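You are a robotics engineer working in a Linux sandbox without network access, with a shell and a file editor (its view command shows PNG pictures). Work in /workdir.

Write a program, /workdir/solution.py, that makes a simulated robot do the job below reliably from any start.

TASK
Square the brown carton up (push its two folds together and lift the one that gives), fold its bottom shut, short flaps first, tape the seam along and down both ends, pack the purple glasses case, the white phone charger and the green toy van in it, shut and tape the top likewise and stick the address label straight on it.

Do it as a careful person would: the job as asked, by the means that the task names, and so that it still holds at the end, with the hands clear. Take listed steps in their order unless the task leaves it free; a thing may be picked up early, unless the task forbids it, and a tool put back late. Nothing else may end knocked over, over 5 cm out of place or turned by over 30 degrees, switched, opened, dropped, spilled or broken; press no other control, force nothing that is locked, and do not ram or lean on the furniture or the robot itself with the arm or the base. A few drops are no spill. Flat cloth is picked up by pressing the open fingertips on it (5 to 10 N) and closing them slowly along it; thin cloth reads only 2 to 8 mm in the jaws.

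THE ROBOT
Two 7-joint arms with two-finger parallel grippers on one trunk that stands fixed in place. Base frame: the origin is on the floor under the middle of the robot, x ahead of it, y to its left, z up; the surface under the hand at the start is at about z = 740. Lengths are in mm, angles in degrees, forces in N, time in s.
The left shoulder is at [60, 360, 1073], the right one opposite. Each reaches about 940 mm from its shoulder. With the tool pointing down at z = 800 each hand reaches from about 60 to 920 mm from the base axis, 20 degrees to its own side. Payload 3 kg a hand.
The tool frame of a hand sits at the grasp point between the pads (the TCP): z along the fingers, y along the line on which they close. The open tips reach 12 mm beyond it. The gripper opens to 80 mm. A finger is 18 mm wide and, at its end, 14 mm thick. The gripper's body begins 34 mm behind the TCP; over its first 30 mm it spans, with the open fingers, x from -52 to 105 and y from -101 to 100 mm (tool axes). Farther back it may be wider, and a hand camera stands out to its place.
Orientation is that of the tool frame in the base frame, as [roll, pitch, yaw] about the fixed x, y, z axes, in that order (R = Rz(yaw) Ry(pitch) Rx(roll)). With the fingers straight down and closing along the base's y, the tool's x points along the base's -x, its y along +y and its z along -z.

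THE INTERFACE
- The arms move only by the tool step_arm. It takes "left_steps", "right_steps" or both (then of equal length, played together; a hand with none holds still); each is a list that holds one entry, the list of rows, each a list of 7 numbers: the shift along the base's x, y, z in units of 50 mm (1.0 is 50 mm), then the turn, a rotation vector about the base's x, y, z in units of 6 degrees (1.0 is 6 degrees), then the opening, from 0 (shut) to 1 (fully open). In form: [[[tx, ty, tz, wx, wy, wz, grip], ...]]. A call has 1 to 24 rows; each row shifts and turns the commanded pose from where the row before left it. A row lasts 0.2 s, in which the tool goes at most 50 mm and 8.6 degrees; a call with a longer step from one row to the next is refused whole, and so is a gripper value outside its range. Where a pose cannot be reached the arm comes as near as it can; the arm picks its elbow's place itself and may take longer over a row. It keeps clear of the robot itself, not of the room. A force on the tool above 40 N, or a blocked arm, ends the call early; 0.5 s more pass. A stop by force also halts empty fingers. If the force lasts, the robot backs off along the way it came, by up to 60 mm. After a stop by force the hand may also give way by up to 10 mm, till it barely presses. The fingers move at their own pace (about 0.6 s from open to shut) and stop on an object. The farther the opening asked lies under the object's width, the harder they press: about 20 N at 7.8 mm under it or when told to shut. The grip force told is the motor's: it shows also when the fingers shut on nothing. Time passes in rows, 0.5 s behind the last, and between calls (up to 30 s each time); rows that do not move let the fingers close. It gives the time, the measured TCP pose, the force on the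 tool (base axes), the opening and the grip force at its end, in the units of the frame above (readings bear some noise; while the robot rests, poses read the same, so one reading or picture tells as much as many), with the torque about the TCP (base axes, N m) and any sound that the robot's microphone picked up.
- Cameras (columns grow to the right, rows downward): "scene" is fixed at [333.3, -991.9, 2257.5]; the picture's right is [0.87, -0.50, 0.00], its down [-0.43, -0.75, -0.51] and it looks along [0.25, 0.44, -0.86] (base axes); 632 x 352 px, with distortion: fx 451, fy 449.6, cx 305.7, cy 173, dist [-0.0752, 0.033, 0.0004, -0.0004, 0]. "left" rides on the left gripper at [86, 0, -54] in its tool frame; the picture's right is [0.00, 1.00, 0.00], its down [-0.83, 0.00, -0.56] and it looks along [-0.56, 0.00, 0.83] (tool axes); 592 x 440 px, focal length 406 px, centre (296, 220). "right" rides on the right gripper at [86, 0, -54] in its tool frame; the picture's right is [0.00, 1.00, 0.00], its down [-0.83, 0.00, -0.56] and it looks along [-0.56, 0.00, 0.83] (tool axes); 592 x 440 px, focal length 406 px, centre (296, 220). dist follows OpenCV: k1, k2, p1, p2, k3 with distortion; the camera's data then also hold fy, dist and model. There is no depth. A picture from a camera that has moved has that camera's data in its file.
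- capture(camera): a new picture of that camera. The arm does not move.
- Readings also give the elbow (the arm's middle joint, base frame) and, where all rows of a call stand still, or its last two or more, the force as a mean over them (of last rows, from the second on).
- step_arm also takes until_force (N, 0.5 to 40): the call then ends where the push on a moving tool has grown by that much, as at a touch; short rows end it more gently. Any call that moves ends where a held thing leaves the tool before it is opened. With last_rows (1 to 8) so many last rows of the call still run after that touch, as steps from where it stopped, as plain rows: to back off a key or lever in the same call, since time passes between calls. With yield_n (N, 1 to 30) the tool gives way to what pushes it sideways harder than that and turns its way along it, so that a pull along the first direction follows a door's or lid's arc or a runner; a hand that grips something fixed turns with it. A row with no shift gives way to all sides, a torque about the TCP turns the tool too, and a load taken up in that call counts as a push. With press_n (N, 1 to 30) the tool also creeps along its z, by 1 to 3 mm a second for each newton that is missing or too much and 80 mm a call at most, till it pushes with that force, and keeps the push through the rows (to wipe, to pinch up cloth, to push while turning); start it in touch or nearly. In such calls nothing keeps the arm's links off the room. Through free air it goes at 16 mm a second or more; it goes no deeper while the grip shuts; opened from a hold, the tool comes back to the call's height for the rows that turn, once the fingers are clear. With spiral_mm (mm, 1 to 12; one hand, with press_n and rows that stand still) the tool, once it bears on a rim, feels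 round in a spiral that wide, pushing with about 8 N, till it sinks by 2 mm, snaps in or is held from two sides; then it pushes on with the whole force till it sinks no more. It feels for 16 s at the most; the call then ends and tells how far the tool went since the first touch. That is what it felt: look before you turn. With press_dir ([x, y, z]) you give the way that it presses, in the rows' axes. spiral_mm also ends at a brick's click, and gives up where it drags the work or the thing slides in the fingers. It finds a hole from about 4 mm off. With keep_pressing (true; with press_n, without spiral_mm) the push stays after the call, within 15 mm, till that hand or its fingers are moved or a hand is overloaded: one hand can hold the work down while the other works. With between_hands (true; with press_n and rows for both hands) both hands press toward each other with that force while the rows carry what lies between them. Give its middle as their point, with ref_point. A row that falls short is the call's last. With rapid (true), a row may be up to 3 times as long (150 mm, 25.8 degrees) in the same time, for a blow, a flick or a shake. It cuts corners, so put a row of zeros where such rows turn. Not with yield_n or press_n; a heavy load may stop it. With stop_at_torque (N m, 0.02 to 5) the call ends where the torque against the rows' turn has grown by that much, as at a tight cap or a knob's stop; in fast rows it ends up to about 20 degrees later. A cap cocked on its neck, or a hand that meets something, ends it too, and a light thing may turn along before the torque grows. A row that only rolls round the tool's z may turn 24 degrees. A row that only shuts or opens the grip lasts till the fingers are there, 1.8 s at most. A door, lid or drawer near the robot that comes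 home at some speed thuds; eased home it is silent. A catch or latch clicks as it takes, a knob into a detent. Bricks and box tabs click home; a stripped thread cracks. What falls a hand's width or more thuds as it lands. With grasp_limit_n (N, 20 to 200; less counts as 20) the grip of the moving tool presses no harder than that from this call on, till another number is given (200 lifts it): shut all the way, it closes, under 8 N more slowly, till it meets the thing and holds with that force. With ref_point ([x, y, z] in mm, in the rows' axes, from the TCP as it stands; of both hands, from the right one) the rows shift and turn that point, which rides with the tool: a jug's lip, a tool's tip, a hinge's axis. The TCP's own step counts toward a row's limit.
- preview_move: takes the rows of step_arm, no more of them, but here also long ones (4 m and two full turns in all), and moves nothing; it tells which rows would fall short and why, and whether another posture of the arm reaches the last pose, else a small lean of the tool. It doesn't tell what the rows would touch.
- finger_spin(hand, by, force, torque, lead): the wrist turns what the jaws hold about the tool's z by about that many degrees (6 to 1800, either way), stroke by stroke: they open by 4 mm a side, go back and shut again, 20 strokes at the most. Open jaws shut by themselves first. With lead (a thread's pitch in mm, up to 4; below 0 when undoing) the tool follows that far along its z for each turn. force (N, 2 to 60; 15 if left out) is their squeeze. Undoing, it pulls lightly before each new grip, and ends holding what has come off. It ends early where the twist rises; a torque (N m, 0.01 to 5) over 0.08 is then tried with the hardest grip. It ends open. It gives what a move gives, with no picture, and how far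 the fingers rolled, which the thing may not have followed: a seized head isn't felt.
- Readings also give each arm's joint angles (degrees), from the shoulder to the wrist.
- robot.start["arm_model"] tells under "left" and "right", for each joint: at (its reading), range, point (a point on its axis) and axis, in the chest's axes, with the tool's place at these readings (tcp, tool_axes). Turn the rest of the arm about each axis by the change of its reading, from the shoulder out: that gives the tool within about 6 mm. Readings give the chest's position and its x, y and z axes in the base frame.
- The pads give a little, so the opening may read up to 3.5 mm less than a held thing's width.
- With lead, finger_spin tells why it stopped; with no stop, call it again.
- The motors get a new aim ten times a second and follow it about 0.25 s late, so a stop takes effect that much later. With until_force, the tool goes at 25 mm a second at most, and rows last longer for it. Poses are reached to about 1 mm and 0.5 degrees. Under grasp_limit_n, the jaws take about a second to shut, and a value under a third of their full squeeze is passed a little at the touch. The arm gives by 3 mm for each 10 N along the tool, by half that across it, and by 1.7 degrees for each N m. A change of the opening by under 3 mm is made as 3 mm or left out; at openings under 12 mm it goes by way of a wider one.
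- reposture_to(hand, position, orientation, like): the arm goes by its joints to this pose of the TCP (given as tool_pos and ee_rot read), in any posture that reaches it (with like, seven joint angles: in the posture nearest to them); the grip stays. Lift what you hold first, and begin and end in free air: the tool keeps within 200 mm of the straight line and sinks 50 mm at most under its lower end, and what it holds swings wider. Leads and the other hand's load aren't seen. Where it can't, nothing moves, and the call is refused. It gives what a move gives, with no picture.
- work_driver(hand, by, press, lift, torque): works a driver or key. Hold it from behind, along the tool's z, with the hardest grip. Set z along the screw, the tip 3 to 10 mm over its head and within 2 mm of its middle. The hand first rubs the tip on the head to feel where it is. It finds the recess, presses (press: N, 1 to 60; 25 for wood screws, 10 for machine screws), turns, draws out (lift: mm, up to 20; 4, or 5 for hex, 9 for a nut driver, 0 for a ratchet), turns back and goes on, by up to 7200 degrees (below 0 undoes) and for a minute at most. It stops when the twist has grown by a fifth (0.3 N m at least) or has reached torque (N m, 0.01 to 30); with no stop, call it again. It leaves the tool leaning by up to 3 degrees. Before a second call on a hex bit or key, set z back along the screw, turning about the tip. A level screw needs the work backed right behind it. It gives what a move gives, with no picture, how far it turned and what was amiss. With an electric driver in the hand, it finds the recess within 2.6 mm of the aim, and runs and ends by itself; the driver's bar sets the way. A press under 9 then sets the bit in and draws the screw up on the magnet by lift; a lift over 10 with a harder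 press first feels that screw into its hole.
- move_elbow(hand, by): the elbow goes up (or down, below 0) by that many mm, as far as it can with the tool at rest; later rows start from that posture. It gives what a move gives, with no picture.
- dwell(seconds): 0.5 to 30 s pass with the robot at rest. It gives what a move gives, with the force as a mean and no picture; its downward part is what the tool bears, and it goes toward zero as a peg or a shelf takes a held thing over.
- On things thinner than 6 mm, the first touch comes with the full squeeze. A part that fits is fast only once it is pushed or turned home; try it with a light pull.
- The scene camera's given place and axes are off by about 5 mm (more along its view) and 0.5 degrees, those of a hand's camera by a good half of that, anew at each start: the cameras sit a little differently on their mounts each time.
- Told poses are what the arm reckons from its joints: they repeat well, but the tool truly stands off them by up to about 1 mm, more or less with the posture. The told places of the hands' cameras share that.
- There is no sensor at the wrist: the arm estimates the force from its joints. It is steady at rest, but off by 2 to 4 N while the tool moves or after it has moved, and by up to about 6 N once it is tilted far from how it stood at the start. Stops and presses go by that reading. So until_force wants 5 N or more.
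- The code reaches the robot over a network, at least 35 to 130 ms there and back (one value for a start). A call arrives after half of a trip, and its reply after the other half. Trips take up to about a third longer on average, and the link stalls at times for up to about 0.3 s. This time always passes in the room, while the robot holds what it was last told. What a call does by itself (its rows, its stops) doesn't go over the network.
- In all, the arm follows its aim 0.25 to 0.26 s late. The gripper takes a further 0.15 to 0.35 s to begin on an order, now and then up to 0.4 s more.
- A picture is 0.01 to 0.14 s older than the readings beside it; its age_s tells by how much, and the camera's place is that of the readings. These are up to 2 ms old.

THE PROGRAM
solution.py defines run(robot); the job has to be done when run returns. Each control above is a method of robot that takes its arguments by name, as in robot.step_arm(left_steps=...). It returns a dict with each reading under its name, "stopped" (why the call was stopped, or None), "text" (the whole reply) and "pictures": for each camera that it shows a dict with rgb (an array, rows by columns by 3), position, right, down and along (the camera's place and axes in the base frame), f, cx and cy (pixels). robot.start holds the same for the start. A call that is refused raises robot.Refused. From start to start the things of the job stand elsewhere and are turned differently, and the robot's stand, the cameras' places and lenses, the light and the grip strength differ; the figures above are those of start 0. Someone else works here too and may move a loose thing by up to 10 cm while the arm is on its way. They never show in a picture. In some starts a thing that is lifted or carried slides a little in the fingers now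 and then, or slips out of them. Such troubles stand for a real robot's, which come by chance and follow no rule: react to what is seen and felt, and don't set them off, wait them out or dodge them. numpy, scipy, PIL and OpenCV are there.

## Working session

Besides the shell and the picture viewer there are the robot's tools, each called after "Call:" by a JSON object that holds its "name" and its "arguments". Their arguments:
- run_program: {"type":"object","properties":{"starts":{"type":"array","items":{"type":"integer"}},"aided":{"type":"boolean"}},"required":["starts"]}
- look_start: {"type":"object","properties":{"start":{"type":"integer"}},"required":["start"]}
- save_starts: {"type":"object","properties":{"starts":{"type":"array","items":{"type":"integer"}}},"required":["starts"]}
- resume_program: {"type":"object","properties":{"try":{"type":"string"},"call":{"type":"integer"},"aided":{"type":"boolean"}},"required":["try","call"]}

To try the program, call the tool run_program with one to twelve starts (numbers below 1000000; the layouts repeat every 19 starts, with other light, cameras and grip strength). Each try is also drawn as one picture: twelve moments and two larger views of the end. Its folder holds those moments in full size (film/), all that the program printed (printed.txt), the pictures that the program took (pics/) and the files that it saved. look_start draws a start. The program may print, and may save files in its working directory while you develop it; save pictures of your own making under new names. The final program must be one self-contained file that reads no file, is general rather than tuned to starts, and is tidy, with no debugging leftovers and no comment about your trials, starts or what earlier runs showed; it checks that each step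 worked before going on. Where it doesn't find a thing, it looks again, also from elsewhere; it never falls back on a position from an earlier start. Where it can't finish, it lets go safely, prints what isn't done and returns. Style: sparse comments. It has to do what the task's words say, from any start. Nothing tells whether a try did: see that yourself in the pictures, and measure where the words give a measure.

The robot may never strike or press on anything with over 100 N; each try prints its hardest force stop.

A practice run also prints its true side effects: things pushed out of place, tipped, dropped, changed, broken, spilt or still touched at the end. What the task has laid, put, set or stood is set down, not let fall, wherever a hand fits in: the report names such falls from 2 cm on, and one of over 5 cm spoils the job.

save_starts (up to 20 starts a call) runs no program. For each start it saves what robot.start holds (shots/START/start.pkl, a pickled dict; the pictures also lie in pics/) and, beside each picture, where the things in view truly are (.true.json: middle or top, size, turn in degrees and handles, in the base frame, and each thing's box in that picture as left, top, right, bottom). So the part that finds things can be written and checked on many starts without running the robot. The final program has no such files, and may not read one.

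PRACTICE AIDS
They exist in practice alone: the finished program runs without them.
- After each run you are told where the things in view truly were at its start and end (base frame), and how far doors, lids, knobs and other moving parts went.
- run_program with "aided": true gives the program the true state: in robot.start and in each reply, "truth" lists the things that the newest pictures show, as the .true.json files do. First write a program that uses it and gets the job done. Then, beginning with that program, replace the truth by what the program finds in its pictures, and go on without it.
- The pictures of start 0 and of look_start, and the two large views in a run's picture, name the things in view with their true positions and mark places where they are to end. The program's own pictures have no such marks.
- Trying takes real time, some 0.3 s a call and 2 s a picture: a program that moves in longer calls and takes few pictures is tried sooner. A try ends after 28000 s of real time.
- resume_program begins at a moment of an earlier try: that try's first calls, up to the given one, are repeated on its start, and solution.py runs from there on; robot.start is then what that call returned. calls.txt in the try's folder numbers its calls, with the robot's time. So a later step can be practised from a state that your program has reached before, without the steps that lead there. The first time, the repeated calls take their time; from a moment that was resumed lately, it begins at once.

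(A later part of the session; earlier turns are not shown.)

```bash
cd /workdir; cat src/p3_plan.py; sed -n 1,400p src/p4_job.py
```

```text
# ---------------------------------------------------------------- room for the hands

def grid(spacing, *spans):
    return block(*(np.linspace(a, b, int(np.ceil(abs(b - a) / spacing)) + 1) for a, b in spans))


FINGER = np.vstack([grid(10, (-9, 9), (0, 14), (-8, 12)), grid(13, (-10, 10), (0, 25), (-34, -22))])
BODY = np.vstack([grid(20, (-20, 20), (-102, 102), (-100, -34)), grid(18, (-52, -28), (-17, 17), (-78, -42)),
                  grid(16, (76, 108), (-16, 16), (-77, -45)), grid(30, (-44, 44), (-44, 44), (-198, -108))])


def hand_points(p, R, gap):
    finger = FINGER + gap / 2 * Y
    return np.vstack([finger, finger * (1, -1, 1), BODY]) @ R.T + p


# Rounded blocks in a thing's own frame: x, y, length, width, bottom, top, corner radius.
BULK = {'tape gun': [(0, 0, 110, 110, 0, 58, 55), (-121, -27, 132, 22, 0, 44, 5), (-60, -14, 50, 52, 0, 12, 0),
                     (68, -40, 105, 68, 0, 55, 12)],
        'label': [(26, 0, 120, 118, 0, 75, 4), (-38, 0, 38, 76, 71, 77, 0)],
        'flat carton': [(0, 0, 414, 272, 0, 13, 0)],
        'open carton': [(0, 0, 256, 320, 0, 190, 0)],
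        'shut carton': [(0, 0, 248, 178, 0, 245, 0)],
        'glasses case': [(0, 0, 152, 54, 0, 36, 14)],
        'charger': [(0, 0, 54, 46, 0, 28, 6), (0, 0, 84, 16, 8, 20, 0)],
        'toy van': [(0, 0, 88, 39, 0, 38, 2)]}


def clearance(points, things):
    """The least distance of the points from things given as {name: pose}."""
    least = 99.0
    for name, pose in things.items():
        local = (points - at(pose, TABLE)) @ rot(Z, pose[2])
        for x, y, length, width, bottom, top, r in BULK[name]:
            d = np.abs(local - (x, y, (top + bottom) / 2)) - (length / 2 - r, width / 2 - r, (top - bottom) / 2)
            side = np.hypot(*np.maximum(d[:, :2], 0).T) + np.minimum(d[:, :2].max(1), 0) - r
            apart = np.hypot(np.maximum(side, 0), np.maximum(d[:, 2], 0)) + np.minimum(np.maximum(side, d[:, 2]), 0)
            least = min(least, apart.min())
    return least


class Item:
    """A thing to pack: its size, the height of the grip and the grip's offsets from its middle, the packing one first."""
    LEAN = 23

    def __init__(self, shape, length, width, height, grip, offsets):
        self.shape, self.name = shape, shape.name
        self.width, self.grip, self.offsets = width, grip, offsets
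        self.gap = width + 22
        self.top = grid(20, (-length / 2, length / 2), (-width / 2, width / 2), (height, height))

    def grasp(self, pose, lean, offset, tilt):
        d = level(pose[2])
        return at(pose, TABLE + self.grip) + offset * d, rot(d, tilt) @ down(d, lean)

    def hover(self, pose, style):
        p, R = self.grasp(pose, style[0], 0, 0)
        return p + R @ vec(30, 0, -130), R

    def room(self, pose, style, others):
        p, R = self.grasp(pose, *style)
        hand = hand_points(p, R, self.gap)
        limits = (reach_left('left', p, R), reach_left('left', *self.hover(pose, style)),
                  172 - abs(azimuth('left', R) - MID_AZIMUTH['left']), 3 * (hand[:, 2].min() - TABLE - 3))
        points = np.vstack([hand, placed(self.top, pose)])
        return min(*limits, clearance(np.vstack([points - k * R[:, 2] for k in (0, 25, 55)]), others))

    def best_grasp(self, pose, others, packing, facing=180):
        """The room round the best grasp, the pose as that grasp faces it, and its style: lean, offset and tilt."""
        leans, offsets = ((self.LEAN,), self.offsets[:1]) if packing else ((self.LEAN, 10, 0, -12, -22), self.offsets)
        options = []
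        for skew, tilt in ((0, 0),) if packing else ((0, 0), (20, 0), (-20, 0), *itertools.product((0, 20, -20), (12, -12))):
            for turn, lean, offset in itertools.product((0, 180), leans, offsets):
                axis, style = pose[2] + turn, (lean, offset, tilt)
                q = at(pose, axis + skew) + offset * (level(axis) - level(axis + skew))
                room = self.room(q, style, others)
                effort = (abs(azimuth('left', down(level(q[2]))) - facing) + 3 * abs(lean - self.LEAN)
                          + 5 * abs(offset - self.offsets[0]) + 10 * (abs(skew) + abs(tilt)))
                options.append((min(room, 13) - effort / 100, room, q, style))
            best = max(options, key=lambda option: option[0])[1:]
            if best[0] > 2:
                break
        return best

    def best_spot(self, pose, style, others, table, least_y):
        """A free place to the left of least_y from which it can be taken for packing."""
        spots = []
        for x, y, turn in itertools.product(range(560, 870, 15), np.arange(least_y + 25, 460, 15), range(90, 271, 45)):
            q = vec(x, y, turn)
            top = placed(self.top, q)
            room = min(top[:, 1].min() - least_y + 4, min(inside(table, c) for c in top[[0, len(top) // 2, -1]]) - 30)
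            if room > 0:
                apart = clearance(top, others)
                effort = np.hypot(x - pose[0], y - pose[1]) + abs(turn - azimuth('left', down(level(pose[2])))) / 2
                spots.append((min(room, apart - 20, 10) + min(apart, 70) / 10 - effort / 60, q))
        spots.sort(key=lambda s: -s[0])

        def merit(spot):
            room = min(self.room(spot[1], style, others), self.best_grasp(spot[1], others, True)[0])
            return spot[0] + 2 * min(room, 10)

        if not spots:
            raise Trouble(f'there is no room to put the {self.name} aside')
        return max(spots[:80], key=merit)[1]


ITEMS = (Item(CASE, 152, 53, 36, 29, (7, -10, 28, -28, 45, -45)), Item(CHARGER, 84, 46, 28, 25, (0, -8, 8)),
         Item(VAN, 88, 38, 38, 34, (0, -12, 12)))


def on_fallen_gun(lie, pose, x, skew=180, lean=0):
    p, R = placed(lie.on_handle(x), pose), down(level(pose[2] + skew), lean)
    return p + max(0, TABLE + 4 - hand_points(p, R, 60)[:, 2].min()) * Z, R


def best_hold(lie, pose, others):
    """The room round the best grasp of the fallen gun's handle, and that grasp."""
    options = []
    for x, turn, skew, lean in itertools.product(range(-80, -171, -15), (0, 180), range(-54, 55, 18), (-20, 0, 20, 35, 48, 58)):
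        p, R = on_fallen_gun(lie, pose, x, turn + skew, lean)
        hand, body = hand_points(p, R, 60), BODY @ R.T + p
        room = min(reach_left('right', p, R), 135 - abs(azimuth('right', R) - MID_AZIMUTH['right']),
                   clearance(np.vstack([hand - k * R[:, 2] for k in (0, 35, 70)]), others),
                   clearance(lie.unrolled(body, pose) + TABLE * Z, {'tape gun': np.zeros(3)}) + 11)
        effort = abs(skew) + abs(lean) + abs(x + 110) / 4 + abs(azimuth('right', R) - 200) / 20
        options.append((min(room, 12) - effort / 20, room, p, R))
    return max(options, key=lambda option: option[0])[1:]


def folds(pose, shear=None):
    """The left and right folds of the lying carton, as they stand or with the right one lifted, and its long axis."""
    u = level(pose[2])
    left = at(pose, TABLE + BOARD) - (LONG + SHORT * cos(pose[3])) / 2 * u
    shear = pose[3] if shear is None else shear
    return left, left + (LONG + SHORT * cos(shear)) * u + SHORT * sin(shear) * Z, u


def on_folds(pose, shear=None, squeeze=0, lean=8):
    """Both hands' poses with their fingertips' edges against the folds."""
    left, right, u = folds(pose, shear)
    corner, Rl, Rr = vec(-9, 0, 12), down(-u, -lean), down(u, -8)
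    return (left + squeeze * u + max(0, lean - 8) * .05 * Z - Rl @ corner, Rl, 60), (right - squeeze * u - Rr @ corner, Rr, 60)


def askew(pose):
    return abs(pose[2] + 90) > 6


def room_at_folds(pose, others):
    """The room for the hands to turn the flat carton square to the table or, once it is, to open it."""
    room = []
    for turn in np.linspace(pose[2], -90, 3) if askew(pose) else pose[2:3]:
        q = vec(*pose[:2], turn, pose[3])
        hands = [*on_folds(q, squeeze=-10), on_folds(q, lean=8 if askew(pose) else 21)[0]]
        room += [reach_left(h, p + rise * Z, R) for h, (p, R, _) in zip(HANDS, hands) for rise in (0, 150)]
        room += [clearance(np.vstack([hand_points(*h) for h in hands]), others),
                 clearance(placed(grid(25, (-207, 207), (-136, 136), (8, 8)), q), others) - 3]
    return min(room)


def place_to_open(pose, others, near_edge):
    """The place that the flat carton is best slid to; its own, if that will do."""
    def room(q):
        return min(room_at_folds(q, others), q[0] - near_edge - 65, 16 if askew(q) else min(q[0] - 635, 16))

    if room(pose) > 6:
        return pose
    return max((pose + (x, y, 0, 0) for x in range(-120, 61, 10) for y in range(-40, 101, 10)),
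               key=lambda q: room(q) - np.hypot(*(q - pose)[:2]) / 15)


# ---------------------------------------------------------------- the job

GUN_GRIP, GUN_ROLLER, GUN_TIP = vec(-74, -27, 29), vec(107.5, -61, 29), vec(115, -61, 0)
GUN_GAP, GUN_HOLD = 23, down(-X, 5)
WHITE_THINGS = (LABEL, VAN, CHARGER)
OVER_FLAPS = LOW_RIM + FLAP + 60
LOOKOUTS = ({'left': (536, 110, 1176), 'right': (536, -430, 1176)}, {'left': (600, -40, 1100), 'right': (600, -600, 1100)},
            {'left': (600, 270, 1100), 'right': (600, -250, 1100)})


def on_flap(hinge, out, angle, camera, r=66, gap=None, lean=0):
    """Fingers astride a flap that stands up from its hinge, bent outward by the angle."""
    d = Z * cos(angle) + out * sin(angle)
    return hinge + r * d, frame(-d * cos(lean) - camera * sin(lean), camera), gap


def on_short_flaps(middle, shear, turn=0, bends=(0, 0), lift=0, r=66, gap=None):
    """Both hands astride the short bottom flaps of the standing carton."""
    G = rot(Z, turn - max(0, shear - 90) / 2)
    out, along = G @ level(shear), G @ level(shear + 90)
    return [on_flap(at(middle, HIGH_RIM + lift) + s * (LONG / 2 * G @ Y + BOARD / 2 * out - 28 * along),
                    s * out, bend, s * along, r, gap) for s, bend in zip((1, -1), bends)]


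def on_long_flap(h, pose, angle, r=66, gap=None):
    out = SIDE[h] * level(pose[2] + 90)
    return on_flap(at(pose, LOW_RIM + BOARD) + HALF_SHORT * out, out, angle, -level(pose[2]), r, gap)


def on_gun(pose, rear=0):
    return placed(GUN_GRIP - rear * X, pose), rot(Z, pose[2]) @ GUN_HOLD


def handy(pose):
    """The gun's pose, moved toward the right arm as far as its reach needs."""
    p, R = on_gun(pose)
    return pose + within_reach('right', p, R, 15) - p


class Strip:
    """One strip of tape. The gun is led by its roller's axle: x along the seam, z above the carton's top, and its pitch."""
    FAR, NEAR = LONG / 2 + BOARD, -LONG / 2 - BOARD

    def __init__(self, arms, middle, G):
        self.arms, self.middle, self.G, self.roller = arms, middle, G, GUN_ROLLER

    def gun(self, x, z, pitch, y=0, sag=0):
        axes = self.G @ np.column_stack([(cos(pitch), 0, -sin(pitch)), (sin(pitch), 0, cos(pitch)), -Y])
        return self.middle + self.G @ vec(x, y, z) + axes @ (GUN_GRIP - self.roller), axes @ rot(Z, sag) @ GUN_HOLD

    def lead(self, *points, **options):
        self.arms.move('right', *(self.gun(*point) for point in points), **options)

    def approach(self):
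        """Keeps close over the table, so that the gun cannot fall far."""
        low = TABLE + 26 - self.middle[2]
        self.lead((self.FAR + 10, low, 60, -340), (self.FAR + 40, low, 85, -180), (self.FAR + 22, -50, 85), step=25, turn=5)

    def withdraw(self):
        self.lead((self.FAR + 40, -20, 85), (self.FAR + 40, -20, 85, -180), (self.FAR + 10, -20, 60, -340))

    def up_far_end(self):
        """A weak grip gives way to the roller's push, so the hand goes on pressing deeper as it rises."""
        a, far = self.arms, self.FAR
        weak, hanging = np.clip((33 - a.now['right_grasp_force']) / 10, 0, 1.2), a.force('right')[2]
        for wall in far + vec(1, -3, -8) - 9 * weak:
            a.heard = ''
            self.lead((far + 15, -50, 80), step=8)
            self.lead((wall + 4, -45, 80), (wall, -42, 80), (wall - 6 * weak, -23, 80), step=4)
            if a.heard.endswith('rip'):
                break
            self.lead((far + 20, -23, 80), step=8)
        else:
            raise Trouble('the tape did not take')
        a.heard = ''
        self.lead((wall + 1 - 11 * weak, -4, 80), (far + 4 - 8 * weak, 8, 80), (far + 3, 22, 83), (far - 7, 24, 87),
                  (far - 7, 17, 87), step=5, turn=3)
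        a.bear_down('right', hanging + 8)
        height = a.p('right')[2] - self.gun(far - 7, 0, 87)[0][2]
        self.lead((far - 55, height, 85), step=6)
        # What stands out above the usual height has slid through the fingers.
        self.roller = GUN_ROLLER + np.clip(height - 14, 0, 14) * X

    def along_and_down(self):
        near = self.NEAR
        self.lead((self.FAR - 100, 9.5, 45), (0, 7.5, 32), step=8, turn=4)
        self.lead((near + 5, 7.5, 32), step=10)
        self.lead((near - 3, 9, 29), (near - 10, 8, 25), (near - 15, 4, 21), (near - 16, -3, 17), (near - 14, -7, 17),
                  step=4, turn=3)
        self.lead((near - 7, -9, 17), (near - 7, -31, 17), step=6)

    def cut(self, snug):
        """Tips the blade onto the near end. A gap wider than snug tells how far the gun sags between the fingers."""
        a, near = self.arms, self.NEAR
        a.heard = ''
        for pitch, z, depth in ((35, -35, 5), (48, -38, 5), (53, -38, 6), (58, -38, 7), (62, -38, 9), (62, -38, 13)):
            sag = np.clip((a.gap('right') - snug - .2) / .3, 0, 9)
            self.lead((near + depth - max(12, 27 * cos(112 - pitch)), z, pitch, 0, sag), step=6, turn=3)
            if a.heard.endswith('snap'):
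                self.lead((near - 35, -42, pitch), step=6)
                return self.lead((near - 40, 45, 60), (near + 20, 70, 40, -260))
        raise Trouble('the tape was not cut')


class Job:
    def __init__(self, robot):
        self.robot, self.arms = robot, Arms(robot)
        self.calibration, self.pose = {}, {}
        self.table = self.near_edge = self.site = self.seam = self.gun_home = None
        self.busy, self.lifted, self.tumbled, self.loads, self.carriers = set(), set(), set(), {}, ()

    # ------------------------------------------------------------ looking

    def view(self, h):
        picture = self.robot.capture(camera=h)['pictures'][h]
        if h not in self.calibration:
            self.calibration[h] = calibrate(picture)
        return View(picture, self.calibration[h])

    def look_from(self, poses, over=None):
        self.arms.go(**{h: self.arms.path(h, p, R, 80, over) + [(None, None, 80, 2)] for h, (p, R, *_) in poses.items()})
        return [self.view(h) for h in poses]

    def apart_from_its_like(self, shape, views):
        if shape not in WHITE_THINGS:
            return views
        parts = [part for other in WHITE_THINGS if other is not shape and other.name in self.pose
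                 for part in other.parts(self.pose[other.name])]
        return [v.without(parts).without_floor(self.table) for v in views]

    def find(self, shape, views):
        score, pose = shape.search(self.apart_from_its_like(shape, views), self.table, self.pose.get(shape.name))
        found = score > (.42 if shape.name in self.tumbled else .68)
        if found:
            self.pose[shape.name] = pose
        return found

    def look_round(self, places):
        return self.look_from({h: (p, DOWN) for h, p in places.items() if h not in self.busy}, 1100)

    def hunt(self, shape):
        """Looks all over the table. What isn't seen may have tumbled, and may fit its shape less well from then on."""
        for places in LOOKOUTS:
            with suppress(Trouble):
                if self.find(shape, self.look_round(places)):
                    return
        self.tumbled.add(shape.name)
        raise Trouble(f'the {shape.name} is not to be seen')

    def close_in(self, shape, hover, over=None):
        """Looks at a thing from the poses that hover gives for its pose, till it is where it was expected."""
        for _ in range(5):
            before = self.pose[shape.name]
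            if not self.find(shape, self.look_from(hover(before), over)):
                self.hunt(shape)
                if np.hypot(*(self.pose[shape.name][:2] - before[:2])) < 20:
                    self.tumbled.add(shape.name)
                continue
            change = self.pose[shape.name][:3] - before[:3]
            if np.hypot(*change[:2]) < 20 and abs(wrap(change[2], 180)) < 15:
                return self.pose[shape.name]
        raise Trouble(f'the {shape.name} could not be located')

    def watch(self, shape, top, hands=HANDS, apart=150):
        """Looks at the carton from above its sides; gives its middle on the table and its axes."""
        def hover(pose):
            return {h: (at(pose, top + 240) + vec(-30, SIDE[h] * apart, 0), down(SIDE[h] * Y, 5)) for h in hands}

        pose = self.close_in(shape, hover, top + 60)
        return at(pose, 0), rot(Z, pose[2])

    def others(self, *skip, **carton):
        things = {name: pose for name, pose in self.pose.items() if name in BULK and name not in skip}
        return {**things, **{kind + ' carton': pose for kind, pose in carton.items()}}

    def survey(self):
        views = self.look_round(LOOKOUTS[0])
        self.table = cv2.convexHull(np.float32(np.vstack([v.table() for v in views])))
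        for shape in (LYING, GUN, LABEL, CASE, VAN, CHARGER):
            if not self.find(shape, views):
                self.hunt(shape)
        self.near_edge = next(x for x in range(400, 800) if inside(self.table, (x, -150)) > 0)
        label = self.pose['label']
        beside = min(label[1] - k * sin(label[2]) for k in (57, 200))
        self.site = vec(max(648, self.near_edge + 88), np.clip(beside - 160, -205, -130), 0)
        # At a distant site the tape gun reaches the far end only if the seam is turned toward its arm.
        self.seam = max(-18, .3 * (648 - self.site[0]))

    # ------------------------------------------------------------ carrying things

    def lower(self, h, p, margin=10):
        self.arms.move(h, (p + margin * Z,), step=25)
        return self.arms.move(h, (p - 8 * Z,), step=5, until_force=6)

    def holds(self, h, width):
        return abs(self.arms.gap(h) - width + 1) < max(5, .42 * width)

    def take(self, h, p, R, width, gap, lift):
        """Feels its way down to a grasp and lifts the thing; False, with the hand drawn back, where it isn't there."""
        a = self.arms
        blocked = a.move(h, (p,), until_force=12)
        if not blocked:
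            a.shut(h)
        if not blocked and self.holds(h, width):
            self.loads[h] = p, R, width, gap, lift
            self.busy.add(h)
            a.move(h, (p - lift * R[:, 2],), step=18)
            if self.holds(h, width):
                return True
        self.release(h, gap, max(0, (a.p(h) - p) @ R[:, 2] + lift) + 20)
        return False

    def put(self, h, p=None, R=None, over=None):
        """Sets the hand's load down at this grasp pose, or where it came from."""
        *source, _, gap, lift = self.loads[h]
        p, R = source if p is None else (p, R)
        self.arms.travel(h, p - lift * R[:, 2], R, over=over)
        self.lower(h, p)
        self.release(h, gap, lift)

    def release(self, h, gap, by):
        self.loads.pop(h, None)
        self.busy.discard(h)
        self.arms.back_off(h, by, gap)

    def pick(self, item, others, packing, over):
        """Takes an item in the left hand and gives its pose and the style of the grasp; None where there is no room."""
        a = self.arms

        def plan(pose):
            return item.best_grasp(pose, others, packing, azimuth('left', a.R('left')))

        for _ in range(4):
            pose = self.close_in(item.shape, lambda q: {'left': item.hover(*plan(q)[1:])}, over)
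            room, pose, style = plan(pose)
            if room < (3 if packing else -2):
                return None
            p, R = item.grasp(pose, *style)
            a.travel('left', p - 60 * R[:, 2], R, item.gap)
            if self.take('left', p, R, item.width, item.gap, 55):
                return pose, style
        raise Trouble(f'the {item.name} could not be picked up')

    def park(self, item, others, least_y, over):
        grasp = self.pick(item, others, False, over)
        if grasp:
            spot = item.best_spot(*grasp, {**others, 'open carton': at(self.site, self.seam)}, self.table, least_y)
            self.put('left', *item.grasp(spot, *grasp[1]), over)
            self.pose[item.name] = spot
        return bool(grasp)

    def clear_table(self):
        """Puts the things to pack out of the way of the work on the carton."""
        carton = self.pose['carton']
        fixed = self.others(*(item.name for item in ITEMS))
        taken = place_to_open(carton, fixed, self.near_edge)
        opened = place_to_open(vec(*taken[:2], -90, taken[3]), fixed, self.near_edge)
        least_y = max(folds(taken)[0][1] + 145, folds(opened)[0][1] + 145, self.site[1] + 215)
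        for _ in range(3):
            left = [item for item in ITEMS if placed(item.top, self.pose[item.name])[:, 1].min() < least_y - 5]
            if not left:
                return
            for item in sorted(left, key=lambda item: -self.pose[item.name][1]):
                self.park(item, self.others(item.name, flat=carton), least_y, TABLE + 130)
        raise Trouble('the table could not be cleared')

    # ------------------------------------------------------------ squaring the carton up

    def look_at_folds(self):
        return self.close_in(LYING, lambda q: {h: (at(p, TABLE + 190), R) for h, (p, R, _) in zip(HANDS, on_folds(q, squeeze=-10))},
                             TABLE + 150)

    def drag(self, goal):
        """Slides the flat carton under the right hand's fingertips."""
        a = self.arms

        def hover(q):
            return {'right': (at(q, TABLE + 330) - 110 * X, DOWN)}

        a.travel('left', vec(560, 200, 1050), down(Y), 80, TABLE + 190)
        pose = self.close_in(LYING, hover, TABLE + 150)
        a.travel('right', at(pose, TABLE + 45), down(level(pose[2] - 90)))
        a.move('right', (at(pose, TABLE + 20),), step=6)
        a.move('right', (at(pose + (goal - pose) * 1.03, TABLE + 20),), step=8)
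        a.move('right', (at(a.p('right'), TABLE + 150),), step=25)
        self.pose['carton'] = goal

    def open_carton(self):
        """Pushes the folds together and lifts the right one, so that the carton stays a little open."""
        a = self.arms
        for _ in range(8):
            goal = place_to_open(self.pose['carton'], self.others(), self.near_edge)
            if np.hypot(*(goal - self.pose['carton'])[:2]) > 5:
                self.drag(goal)
            pose = self.look_at_folds()
            if room_at_folds(pose, self.others()) < 2:
                continue
            pose[3] = pose[3] if pose[3] > 5 else 2
            a.both([[(p + 40 * Z, R, gap) for p, R, gap in on_folds(pose, squeeze=-10)]])
            if a.both([on_folds(pose, squeeze=-10)], until_force=13):
                continue
            if askew(pose):
                a.both([on_folds(pose, squeeze=4)], step=4)
                way = [on_folds(vec(*pose[:2], turn, pose[3]), squeeze=4) for turn in np.linspace(pose[2], -90, 6)[1:]]
                pose[2] = -90
                a.both(way + [on_folds(pose, squeeze=-10)], step=8, turn=3)
                continue
            a.both([on_folds(pose, squeeze=15 if pose[3] < 6 else 6)], step=4)
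            a.both([on_folds(pose, *s) for s in ((6, 15), (10, 13), (15, 9), (20, 7)) if s[0] > pose[3]], step=3)
            rise = (30, 5, 12), (40, 4, 15), (50, 3, 19), (60, 3, 21), (67, 3, 21)
            fall = (55, 2, 21), (40, 1, 20), (28, 0, 18), (21, -3, 14), (17, -8, 10), (17, -20, 8)
            a.both([on_folds(pose, *s) for s in rise + fall], step=9)
            self.pose['carton'] = pose + np.r_[at(level(pose[2]) * SHORT / 2 * (cos(18) - cos(pose[3])), 0), 18 - pose[3]]
            if self.look_at_folds()[3] > 13:
                return
        raise Trouble('the carton did not open')

    def stand_up(self):
        """Takes the upper bottom flap, stands the carton on its top flaps and brings it to the site."""
        a = self.arms
        pose = self.pose['carton']
        left, _, u = folds(pose)
        w = np.cross(Z, u)
        hinge = left + (SHORT * cos(pose[3]) + 110) * u + (SHORT * sin(pose[3]) + 2) * Z - 50 * w

        def pitched(angle):
            return frame(w * cos(angle) - Z * sin(angle), u)

        R = pitched(45)
        p = hinge - 54 * w + (4 + max(0, 18 - pose[3]) * 2) * Z
        a.go(left=a.path('left', self.site + vec(-60, 400, 1150), down(Y, 5), 80, 1000),
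             right=a.path('right', p - 50 * w + 80 * Z, R, 50, p[2] + 130) + [(p - 45 * w,)])
        a.move('right', (p,), step=10)
        a.move('right', (hinge - 72 * R[:, 2], R, 0, 5), (None, None, 0, 4), step=10)
        if not self.holds('right', 6.5):
            raise Trouble('the fingers missed the bottom flap')
        end, way, self.carriers = hinge + 15 * w - 30 * u, [], ('right',)
        self.lifted.add('carton')
        for r in (20, 45, 60, 75, 90):
            R = pitched(max(r, 45))
            height = TABLE + 2 + 185 * sin(r) + 66 * cos(r) + (8 if r < 90 else 25)
            way.append((at(hinge + (end - hinge) * r / 90, height) - 70 * R[:, 2], R))
        a.move('right', *way, step=20, turn=5)
        middle = self.upright_site()
        grip = middle + SHORT / 2 * level(28 - 90) + vec(BOARD / 2, 10, HIGH_RIM + BOARD + 66)
        a.move('right', (grip + 28 * Z, down(-Y)), step=20, turn=4)
        a.move('right', (grip + 14 * Z,), step=20)
        a.move('right', (grip - 16 * Z,), step=5, until_force=6)
        self.carriers = ()
        if not self.holds('right', 6.5):
            raise Trouble('the carton slipped out of the fingers')
        a.back_off('right', 150, 30)
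        a.reposture('right', middle + vec(-30, -260, 1240), down(-Y, 5))
        self.pose['carton'] = np.r_[middle[:2], -90, 27]

    def erect(self):
        if 'carton' in self.lifted:
            views = self.look_round(LOOKOUTS[0])
            (standing_fit, upright), (lying_fit, flat) = (shape.search(views, self.table) for shape in (STANDING, LYING))
            if max(standing_fit, lying_fit) < .6:
                raise Trouble('the carton is not to be seen')
            self.pose['carton'] = upright if standing_fit > lying_fit else flat
            if standing_fit > lying_fit:
                return
        self.open_carton()
        self.stand_up()

    def upright_site(self):
        return vec(max(640, self.near_edge + 108), self.site[1], 0)

    def square(self):
        """Shears the standing carton past square by its short flaps, so that it stays square."""
        a = self.arms
        for _ in range(3):
            self.watch(STANDING, HIGH_RIM + FLAP, apart=210)
            pose = self.pose['carton']
            turn, shear = pose[2] + 90, pose[3]
            a.go(**{h: a.path(h, *w) for h, w in zip(HANDS, on_short_flaps(pose, shear, turn, r=135, gap=44))})
            a.both([on_short_flaps(pose, shear, turn)], step=25)
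            a.shut(*HANDS)
            if all(self.holds(h, 5) for h in HANDS):
                break
            a.both([[(None, None, 44, 4)] * 2, on_short_flaps(pose, shear, turn, r=135)], step=25)
        else:
            raise Trouble('the fingers missed the short flaps')
        middle, start = self.upright_site(), at(pose, 0)
        way = [on_short_flaps(start + (middle - start) * k, shear + (90 - shear) * k, turn * (1 - k), (6, 6), 4)
               for k in np.linspace(0, 1, 5)]
        way += [on_short_flaps(middle, s, 0, (6, 6), 4) for s in (105, 120, 135, 120, 105, 90.5)]
        way += [on_short_flaps(middle, 90.5, 0, bends) for bends in ((6, 6), (25, 20), (48, 35), (70, 45), (50, 22), (30, 0))]
        a.both(way, step=12, turn=5)
        if not all(self.holds(h, 5) for h in HANDS):
            raise Trouble('a short flap slipped out of the fingers')

    # ------------------------------------------------------------ folding

    def tuck(self, h, hinge, out, R, deepest):
        """Bends a short flap that stands between the fingers inward, past flat, so that it stays down."""
```

```bash
cd /workdir; sed -n 400,760p src/p4_job.py
```

```text
        """Bends a short flap that stands between the fingers inward, past flat, so that it stays down."""
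        def pushing(angle, r, lean=0):
            G = rot(np.cross(out, Z), lean)
            contact = hinge + r * (Z * cos(angle) - out * sin(angle)) + BOARD / 2 * (out * cos(angle) + Z * sin(angle))
            return contact + G @ (12 * Z - out * (20 if angle <= 90 else 14)), G @ R, 40 if angle <= 90 else 0

        past = [pushing(*s) for s in ((100, 41), (115, 41), (128, 42), (145, 42), (160, 42, 8), (171, 44, 15)) if s[0] <= deepest]
        self.arms.move(h, (*pushing(8, 54), 4), *(pushing(angle, 54) for angle in (20, 40, 60, 75, 90)), step=8)
        self.arms.move(h, (*pushing(93, 41), 5), *past, step=6, turn=4)
        self.arms.move(h, *past[::-1], (hinge - 54 * out + 52 * Z,), (hinge - 20 * out + 130 * Z,), step=15)

    def fold_bottom_short_flaps(self):
        """Tucks each short flap while the other hand steadies the carton, then turns the seam to run along x."""
        a = self.arms
        self.square()
        middle = at(self.upright_site(), HIGH_RIM)
        hinge = middle + vec(-28, -HALF_LONG, 0)
        a.move('right', (hinge + vec(0, 8, 66), down(X), 16, 3))
        self.tuck('right', hinge, -Y, down(X), 171)
        near = middle + vec(-HALF_SHORT, 0, BOARD)
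        a.move('right', *(on_flap(near - 95 * Y, -X, 0, -Y, r, 40, 25) for r in (130, 68)), (None, None, 0, 6), step=30)
        if not self.holds('right', 5):
            raise Trouble('the fingers missed the near flap')
        hinge = middle + vec(28, HALF_LONG, 0)
        a.move('left', *(on_short_flaps(middle, 90, 0, (bend, 0))[0] for bend in (15, 0)), step=12)
        a.move('left', (hinge + vec(0, -8, 66), DOWN, 16, 3))
        self.tuck('left', hinge, Y, DOWN, 171)
        a.move('left', (self.site + vec(-20, 260, 1060), down(Y), 40))
        a.move('right', (None, None, 36, 4), on_flap(near, -X, 0, -Y), (None, None, 0, 6), step=25)
        way = []
        for k in np.linspace(0, 1, 7):
            G, c = rot(Z, k * (90 + self.seam)), middle + k * (at(self.site, HIGH_RIM) - middle)
            way.append(on_flap(c + G @ vec(-HALF_SHORT, 0, BOARD + (2 if k < 1 else 0)), -G @ X, 0, -G @ Y))
        a.move('right', *way, step=15, turn=5)
        if not self.holds('right', 5):
            raise Trouble('the near flap slipped out of the fingers')
        self.busy.add('right')
        self.pose['carton'] = np.r_[self.site[:2], self.seam, 0, 0]

    def fold_long_flaps(self, shape, rim, shift=0):
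        """Folds the left flap while the right hand steadies the carton, and bears down on it while the right is folded."""
        a, held = self.arms, 'right' in self.busy
        if not held:
            self.watch(shape, rim + FLAP)
        pose = self.pose['carton']
        middle, G, starts = at(pose, rim), rot(Z, pose[2]), dict(zip(HANDS, pose[3:]))

        def pushing(h, angle, r):
            out = SIDE[h] * G @ Y
            R = down(out, -30)
            contact = (middle + BOARD * Z + HALF_SHORT * out + (shift if h == 'left' else 0) * G @ X
                       + r * (Z * cos(angle) - out * sin(angle)) + BOARD / 2 * (out * cos(angle) + Z * sin(angle)))
            return contact - R @ vec(-9 if angle < 60 else 9, 0, 12), R, 50

        arc = (-25, 76), (0, 72), (20, 66), (40, 60), (59, 56), (75, 40), (90, 40)
        for h in HANDS if held else sorted(HANDS, key=starts.get, reverse=True):
            if h in self.busy:
                self.release(h, max(30, a.gap(h)), 70)
            lead = []
            if starts[h] < -20:
                p, R, gap = pushing(h, starts[h], FLAP)
                lead = [(p + 18 * R[:, 2] + k * SIDE[h] * G @ Y, R, gap) for k in (16, 0)]
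            p, R, gap = lead[0] if lead else pushing(h, *arc[0])
            a.travel(h, at(p, middle[2] + 130) + 15 * SIDE[h] * G @ Y, R, gap)
            a.move(h, (p,), step=25)
            a.move(h, *lead[1:], *(pushing(h, *s) for s in arc), step=9)
            a.bear_down(h)
        a.both([[pushing(h, *s) for h in HANDS] for s in ((75, 40), (59, 56), (40, 66), (30, 110))], step=15)
        self.pose['carton'] = np.r_[pose[:3], 47, 47]
        self.watch(shape, rim + BOARD)
        if min(self.pose['carton'][3:]) < 30:
            raise Trouble('the long flaps stand open')

    def fold_bottom_long_flaps(self):
        self.fold_long_flaps(BOTTOM_UP, HIGH_RIM)

    def slide_carton(self, h, to, bend):
        """Takes the open carton by the long flap on that hand's side and slides it to this place."""
        a = self.arms
        for _ in range(3):
            self.watch(OPEN_BOX, LOW_RIM + FLAP)
            pose = self.pose['carton']
            splay = -pose[3 + HANDS.index(h)]
            a.travel(h, *on_long_flap(h, pose, splay, 125, 44), over=1040)
            if not a.move(h, on_long_flap(h, pose, splay), until_force=12):
                a.shut(h)
            if self.holds(h, 5):
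                pose[:3] = at(to, self.seam)
                return a.move(h, on_long_flap(h, pose, bend), step=8, turn=3)
            a.back_off(h, 70, 44)
        raise Trouble('the fingers missed the long top flap')

    def fold_top_short_flaps(self):
        """The left hand holds the carton by its long flap while the right bends the short flaps in and holds them down."""
        a = self.arms
        self.slide_carton('left', self.site, 60)
        _, right, *short = self.pose['carton'][3:]
        middle, G = at(self.site, LOW_RIM), rot(Z, self.seam)
        along, across, R = G @ X, G @ Y, down(-G @ Y)
        for out, angle in zip((along, -along), short):
            hinge = middle + HALF_LONG * out + 25 * across
            top = hinge - 70 * sin(angle) * out
            a.move('right', (top + 130 * Z, R, 50), (top + 66 * Z,), step=30)
            self.tuck('right', hinge, out, R, 128)
        p = middle - 62 * across + (BOARD / 2 + 13) * Z
        a.move('right', (p + 110 * Z, down(-across, 12), 80), (p + 50 * Z,), step=30)
        a.move('right', (p,), step=8)
        a.move('left', on_long_flap('left', self.pose['carton'], 48), step=8, turn=4)
        a.back_off('left', 50, 30)
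        self.busy.add('right')
        self.pose['carton'] = np.r_[self.site[:2], self.seam, -48, right]

    def fold_top_long_flaps(self):
        self.fold_long_flaps(SHUT_BOX, LOW_RIM, -70)

    # ------------------------------------------------------------ taping

    def find_gun(self):
        def hover(pose):
            p, R = on_gun(pose)
            return {'right': (p + R @ vec(25, 0, -170), R)}

        return self.close_in(GUN, hover, 1000)

    def grip_gun(self, pose, rear=0):
        p, R = on_gun(pose, rear)
        self.arms.move('right', (p - 60 * R[:, 2], R, 50))
        if not self.take('right', p, R, GUN_GAP, 50, 0):
            return False
        self.gun_home = pose if self.gun_home is None else self.gun_home
        self.loads['right'] = *on_gun(handy(self.gun_home), rear), GUN_GAP, 50, 130
        return True

    def slide_gun(self, pose, goal):
        """Slides the gun over the table, held as far back on its handle as the reach needs."""
        rear = next((r for r in range(0, 100, 5) if min(reach_left('right', *on_gun(q, r)) for q in (pose, goal)) > 8), 100)
        if self.grip_gun(pose, rear):
            self.arms.move('right', on_gun(goal, rear), step=10, turn=3)
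            self.release('right', 50, 130)
            self.pose['tape gun'] = goal

    def take_gun(self):
        """Tips the gun up on its nose to lift it, as it could sag if held level; gives how it first lay in the hand."""
        for _ in range(5):
            pose = self.find_gun()
            (p, R), nose = on_gun(pose), placed(GUN_TIP, pose)
            if reach_left('right', p, R) < 5:
                self.slide_gun(pose, handy(pose))
            elif self.grip_gun(pose):
                looks = self.view('right').handle_width(), self.arms.gap('right')
                tips = [rot(level(pose[2] + 90), pitch) for pitch in range(5, 56, 5)]
                way = [(within_reach('right', nose + T @ (p - nose), T @ R, 15), T @ R) for T in tips]
                self.arms.move('right', *way, (way[-1][0] + 16 * Z,), step=20)
                return looks
        raise Trouble('the tape gun could not be picked up')

    def return_gun(self):
        self.put('right')
        for _ in range(2):
            pose = self.find_gun()
            if np.hypot(*(pose - self.gun_home)[:2]) < 15 and abs(wrap(pose[2] - self.gun_home[2])) < 10:
                break
            self.slide_gun(pose, self.gun_home)
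        self.gun_home = None

    def bring_gun(self, strip):
        """Takes the gun to the far end, and takes it anew if it has slipped on the way; gives the fingers' gap."""
        for regrips_left in (2, 1, 0):
            width, snug = self.take_gun()
            strip.approach()
            if not regrips_left or abs(self.view('right').handle_width() - width) < .16 * width:
                return snug
            strip.withdraw()
            self.put('right')

    def tape(self, shape, rim):
        """Lays one strip up the far end, along the seam and down the near end, while the left hand holds the flaps down."""
        a, top = self.arms, rim + 1.5 * BOARD
        if self.gun_home is not None:
            self.restore_gun(shape)
        middle, G = self.watch(shape, top)
        middle, along, across = at(middle, top), G @ X, G @ Y
        span = middle - (80 - max(0, self.near_edge + 95 - middle[0])) * along
        a.go(left=a.path('left', span + 100 * Z, down(-along), 80), right=[(a.p('right') - 130 * Y,)])
        a.move('left', (span + 7 * Z,), step=10)
        a.bear_down('left')
        self.busy.add('left')
        strip = Strip(a, middle, G)
        snug = self.bring_gun(strip)
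        strip.up_far_end()
        R = down(across, -45)
        p = middle + 62 * across - R @ vec(9, 0, 12)
        a.move('left', (a.p('left') + 30 * Z,), (a.p('left') + 130 * across + 70 * Z,),
               (p + 30 * across + 60 * Z, R, 80), (p + 6 * Z,), step=25)
        a.move('left', (p - 4 * Z,), step=4)
        a.bear_down('left', 18)
        strip.along_and_down()
        torn = 'snap' in a.heard
        strip.cut(snug)
        self.return_gun()
        self.release('left', 80, 70)
        self.pose['carton'] = np.r_[self.pose['carton'][:3], 88, 88]
        self.check_tails(middle, G)
        self.watch(shape, top)
        if torn or min(self.pose['carton'][3:]) < 72:
            raise Trouble('the tape tore' if torn else 'the tape does not hold the flaps shut')

    def check_tails(self, middle, G):
        """Looks at both end walls for the tape, which is redder than the card beside it."""
        ends = {'left': -G @ X, 'right': G @ X}
        views = self.look_from({h: (middle + 150 * out + 60 * SIDE[h] * Y + 90 * Z, down(out)) for h, out in ends.items()},
                               middle[2] + 90)
        for view, out in zip(views, ends.values()):
            wall = middle + (LONG / 2 + BOARD) * out
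            tape, card = (view.redness(wall + block((0,), ys, (-14, -20, -26, -32)) @ G.T) for ys in ((-8, 0, 8), (-62, -50, 50, 62)))
            if tape - card < .08:
                raise Trouble('the tape does not run down both ends')

    def tape_bottom(self):
        self.tape(BOTTOM_UP, HIGH_RIM)

    def tape_top(self):
        self.tape(SHUT_BOX, LOW_RIM)

    # ------------------------------------------------------------ after the gun has slipped

    def spot_gun(self, carton):
        """The way in which the gun lies, and its pose."""
        def look(p, camera):
            return self.look_from({'right': (p + 200 * camera, down(camera))}, 1100)[0].without(carton)

        for p, camera in (((740, -430, 1170), -X), ((770, -300, 1100), -Y), ((700, -620, 1100), Y)):
            score, handle = ANY_HANDLE.search([look(vec(p), camera)], self.table)
            if score > .3:
                views = [look(vec(max(handle[0], 600), handle[1], 1120), camera) for camera in (-X, -Y)]
                return max((lie.match(views, handle, handle[2] + turn) for lie in LIES for turn in (0, 180)),
                           key=lambda match: match[0])[1:]
        raise Trouble('the tape gun is not to be seen')

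    def seize_gun(self, p, R):
        self.arms.travel('right', p - 70 * R[:, 2], R, 60, 1060)
        self.take('right', p, R, GUN_GAP, 60, 0)
        return self.loads.pop('right', None)

    def drag_gun(self, lie, pose, goal):
        """Draws the gun into the open and, unless the hand has to lean for it, turns it there."""
        room, p, R = best_hold(lie, pose, self.others('tape gun', shut=self.pose['carton']))
        if room < -10:
            raise Trouble('the tape gun lies where it cannot be taken')
        if self.seize_gun(p, R):
            start, end = (placed(vec(-35, 0, 0), q) for q in (pose, goal))
            end[0] -= 0 if R[2, 2] < -.99 else 60
            turn = azimuth('right', rot(Z, goal[2] - pose[2]) @ R) - azimuth('right', R) if R[2, 2] < -.99 else 0
            way = [(p + vec(0, min(0, end[1] - start[1]), 2),)]
            way += [(end + rot(Z, k) @ (p - start) + 2 * Z, rot(Z, k) @ R) for k in np.linspace(0, turn, 13)]
            self.arms.move('right', *way, step=15, turn=6)
            self.release('right', 60, 130)

    def tip_gun(self, lie, pose):
        """Leans the gun that stands on edge over, till it settles on its plate."""
        p, R = on_fallen_gun(lie, pose, -135)
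        if self.seize_gun(p, R):
            way = [(at(p, max(p[2] + k / 8, TABLE - 20 + 1.85 * k)), rot(level(pose[2]), -k * np.sign(lie.roll)) @ R)
                   for k in (10, 20, 30, 40)]
            self.arms.move('right', *way, step=10, turn=4)
            self.release('right', 76, 130)

    def flip_gun(self, lie, pose):
        """Lets the upturned gun hang from a light grip on its handle's end, and lays it down on its other side."""
        a, d = self.arms, level(pose[2])
        p, R = on_fallen_gun(lie, pose, -168, 0)
        if not self.seize_gun(p, R):
            return
        try:
            top = p + 130 * d + 310 * Z
            a.move('right', (None, None, 0, 4), (p + 30 * d + 110 * Z,), (top,), step=15, grasp_limit_n=20)
            a.move('right', *a.path('right', top, down(-d)), (top + 70 * d, down(-d, -50)), turn=6)
            arc = [(at(p, TABLE + 30 * sin(k) + 292 * cos(k)) + (285 - 310 * sin(k)) * d, down(-d, .6 * k - 54))
                   for k in range(15, 90, 10)]
            a.move('right', *arc, step=15, turn=5)
            self.lower('right', at(a.p('right'), TABLE + 30), 8)
            self.release('right', 60, 130)
        finally:
            a.move('right', (None,), grasp_limit_n=200)

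    def restore_gun(self, carton):
        """Lays the gun ready to be taken again, however it has come to lie."""
        goal = vec(self.near_edge + 205, self.site[1] - 440, 0)
        for _ in range(8):
            lie, pose = self.spot_gun(carton.parts(self.pose['carton']))
            straight = abs(wrap(pose[2])) < 25
            if lie.roll == 0 and straight and pose[1] < goal[1] + 120 and reach_left('right', *on_gun(pose, 90)) > 8:
                self.pose['tape gun'] = at(pose, wrap(pose[2]))
                return
            if not straight or np.hypot(*(pose - goal)[:2]) > 50:
                self.drag_gun(lie, pose, goal)
            else:
                (self.flip_gun if lie.roll == 180 else self.tip_gun)(lie, pose)
        raise Trouble('the tape gun could not be laid ready again')

    # ------------------------------------------------------------ packing

    def turn_over(self):
        """Takes the carton between both hands by its long walls and rolls it onto its taped bottom."""
        a = self.arms
        middle, G = self.watch(BOTTOM_UP, HIGH_RIM + BOARD)
        shy_of_label = np.clip(self.site[0] + 175 - self.pose['label'][0], 0, 25)
        start, end = at(middle, TABLE + 112), at(self.site, TABLE + 76) - shy_of_label * X

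        def hug(centre, G, roll, squeeze=7):
            lean = np.interp(roll, (0, 70, 110, 180), (12, 0, 0, -13))
            camera, corner, poses = G @ rot(Y, roll) @ -Z, -9 if lean > 0 else 9, []
            for s in (1, -1):
                out = s * G @ Y
                R = frame(camera * sin(lean) - out * cos(lean), camera)
                contact = centre + (HALF_SHORT + BOARD / 2 - squeeze) * out + corner * camera
                poses.append((contact - R @ vec(corner, 0, 12), R, 80))
            return poses

        a.both([[(p + 230 * Z, down(SIDE[h] * Y, -25)) for h, (p, _, _) in zip(HANDS, hug(start, G, 0, -70))],
                hug(start + 70 * Z, G, 0, -45), hug(start + 40 * Z, G, 0, -12), hug(start, G, 0, -12)])
        free = a.force('left') - a.force('right')
        a.both([hug(start, G, 0)], step=5)
        high, self.carriers = at(middle, TABLE + 205), HANDS
        a.both([hug(high, G, 0)], step=15)
        if (a.force('left') - a.force('right') - free)[1] < 12:
            raise Trouble('the carton is not held between the hands')
        way = []
        for roll in range(10, 181, 10):
            k = roll / 180
            way.append(hug(high + at(end - start, 0) * k, rot(Z, self.pose['carton'][2] * (1 - k) + self.seam * k), roll))
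        a.both(way, step=20, turn=6)
        G = rot(Z, self.seam)
        a.both([hug(end + 12 * Z, G, 180)], step=20)
        a.both([hug(end - 2 * Z, G, 180), hug(end - Z, G, 180, -10)], step=4)
        self.carriers = ()
        a.both([hug(end + 30 * Z, G, 180, -70), hug(end + 200 * Z, G, 180, -110)])
        a.both([[(at(end, 1120) + vec(-30, s * 260, 0), down(-s * Y)) for s in (1, -1)]])
        self.pose['carton'] = np.r_[end[:2], self.seam, 0, 0, 0, 0]

    def spread_top(self):
        """Bends both long top flaps outward to make room for the hand."""
        a = self.arms
        for _ in range(3):
            middle, G = self.watch(OPEN_BOX, LOW_RIM + FLAP)
            angles = self.pose['carton'][3:5]
            if max(angles) < -35:
                return

            def pushing(angle, r, lift=0):
                poses = []
                for s, k in zip((1, -1), np.broadcast_to(angle, 2)):
                    out = s * G @ Y
                    R = down(out, -12)
                    contact = (at(middle, LOW_RIM + BOARD + lift) + HALF_SHORT * out + r * (Z * cos(k) + out * sin(k))
                               + BOARD / 2 * (Z * sin(k) - out * cos(k)))
                    poses.append((contact - R @ vec(9, 0, 12), R, 0))
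                return poses

            first = np.minimum(-angles - 12, 20)
            a.both([pushing(first, 66, 80), pushing(first, 66)], step=25)
```

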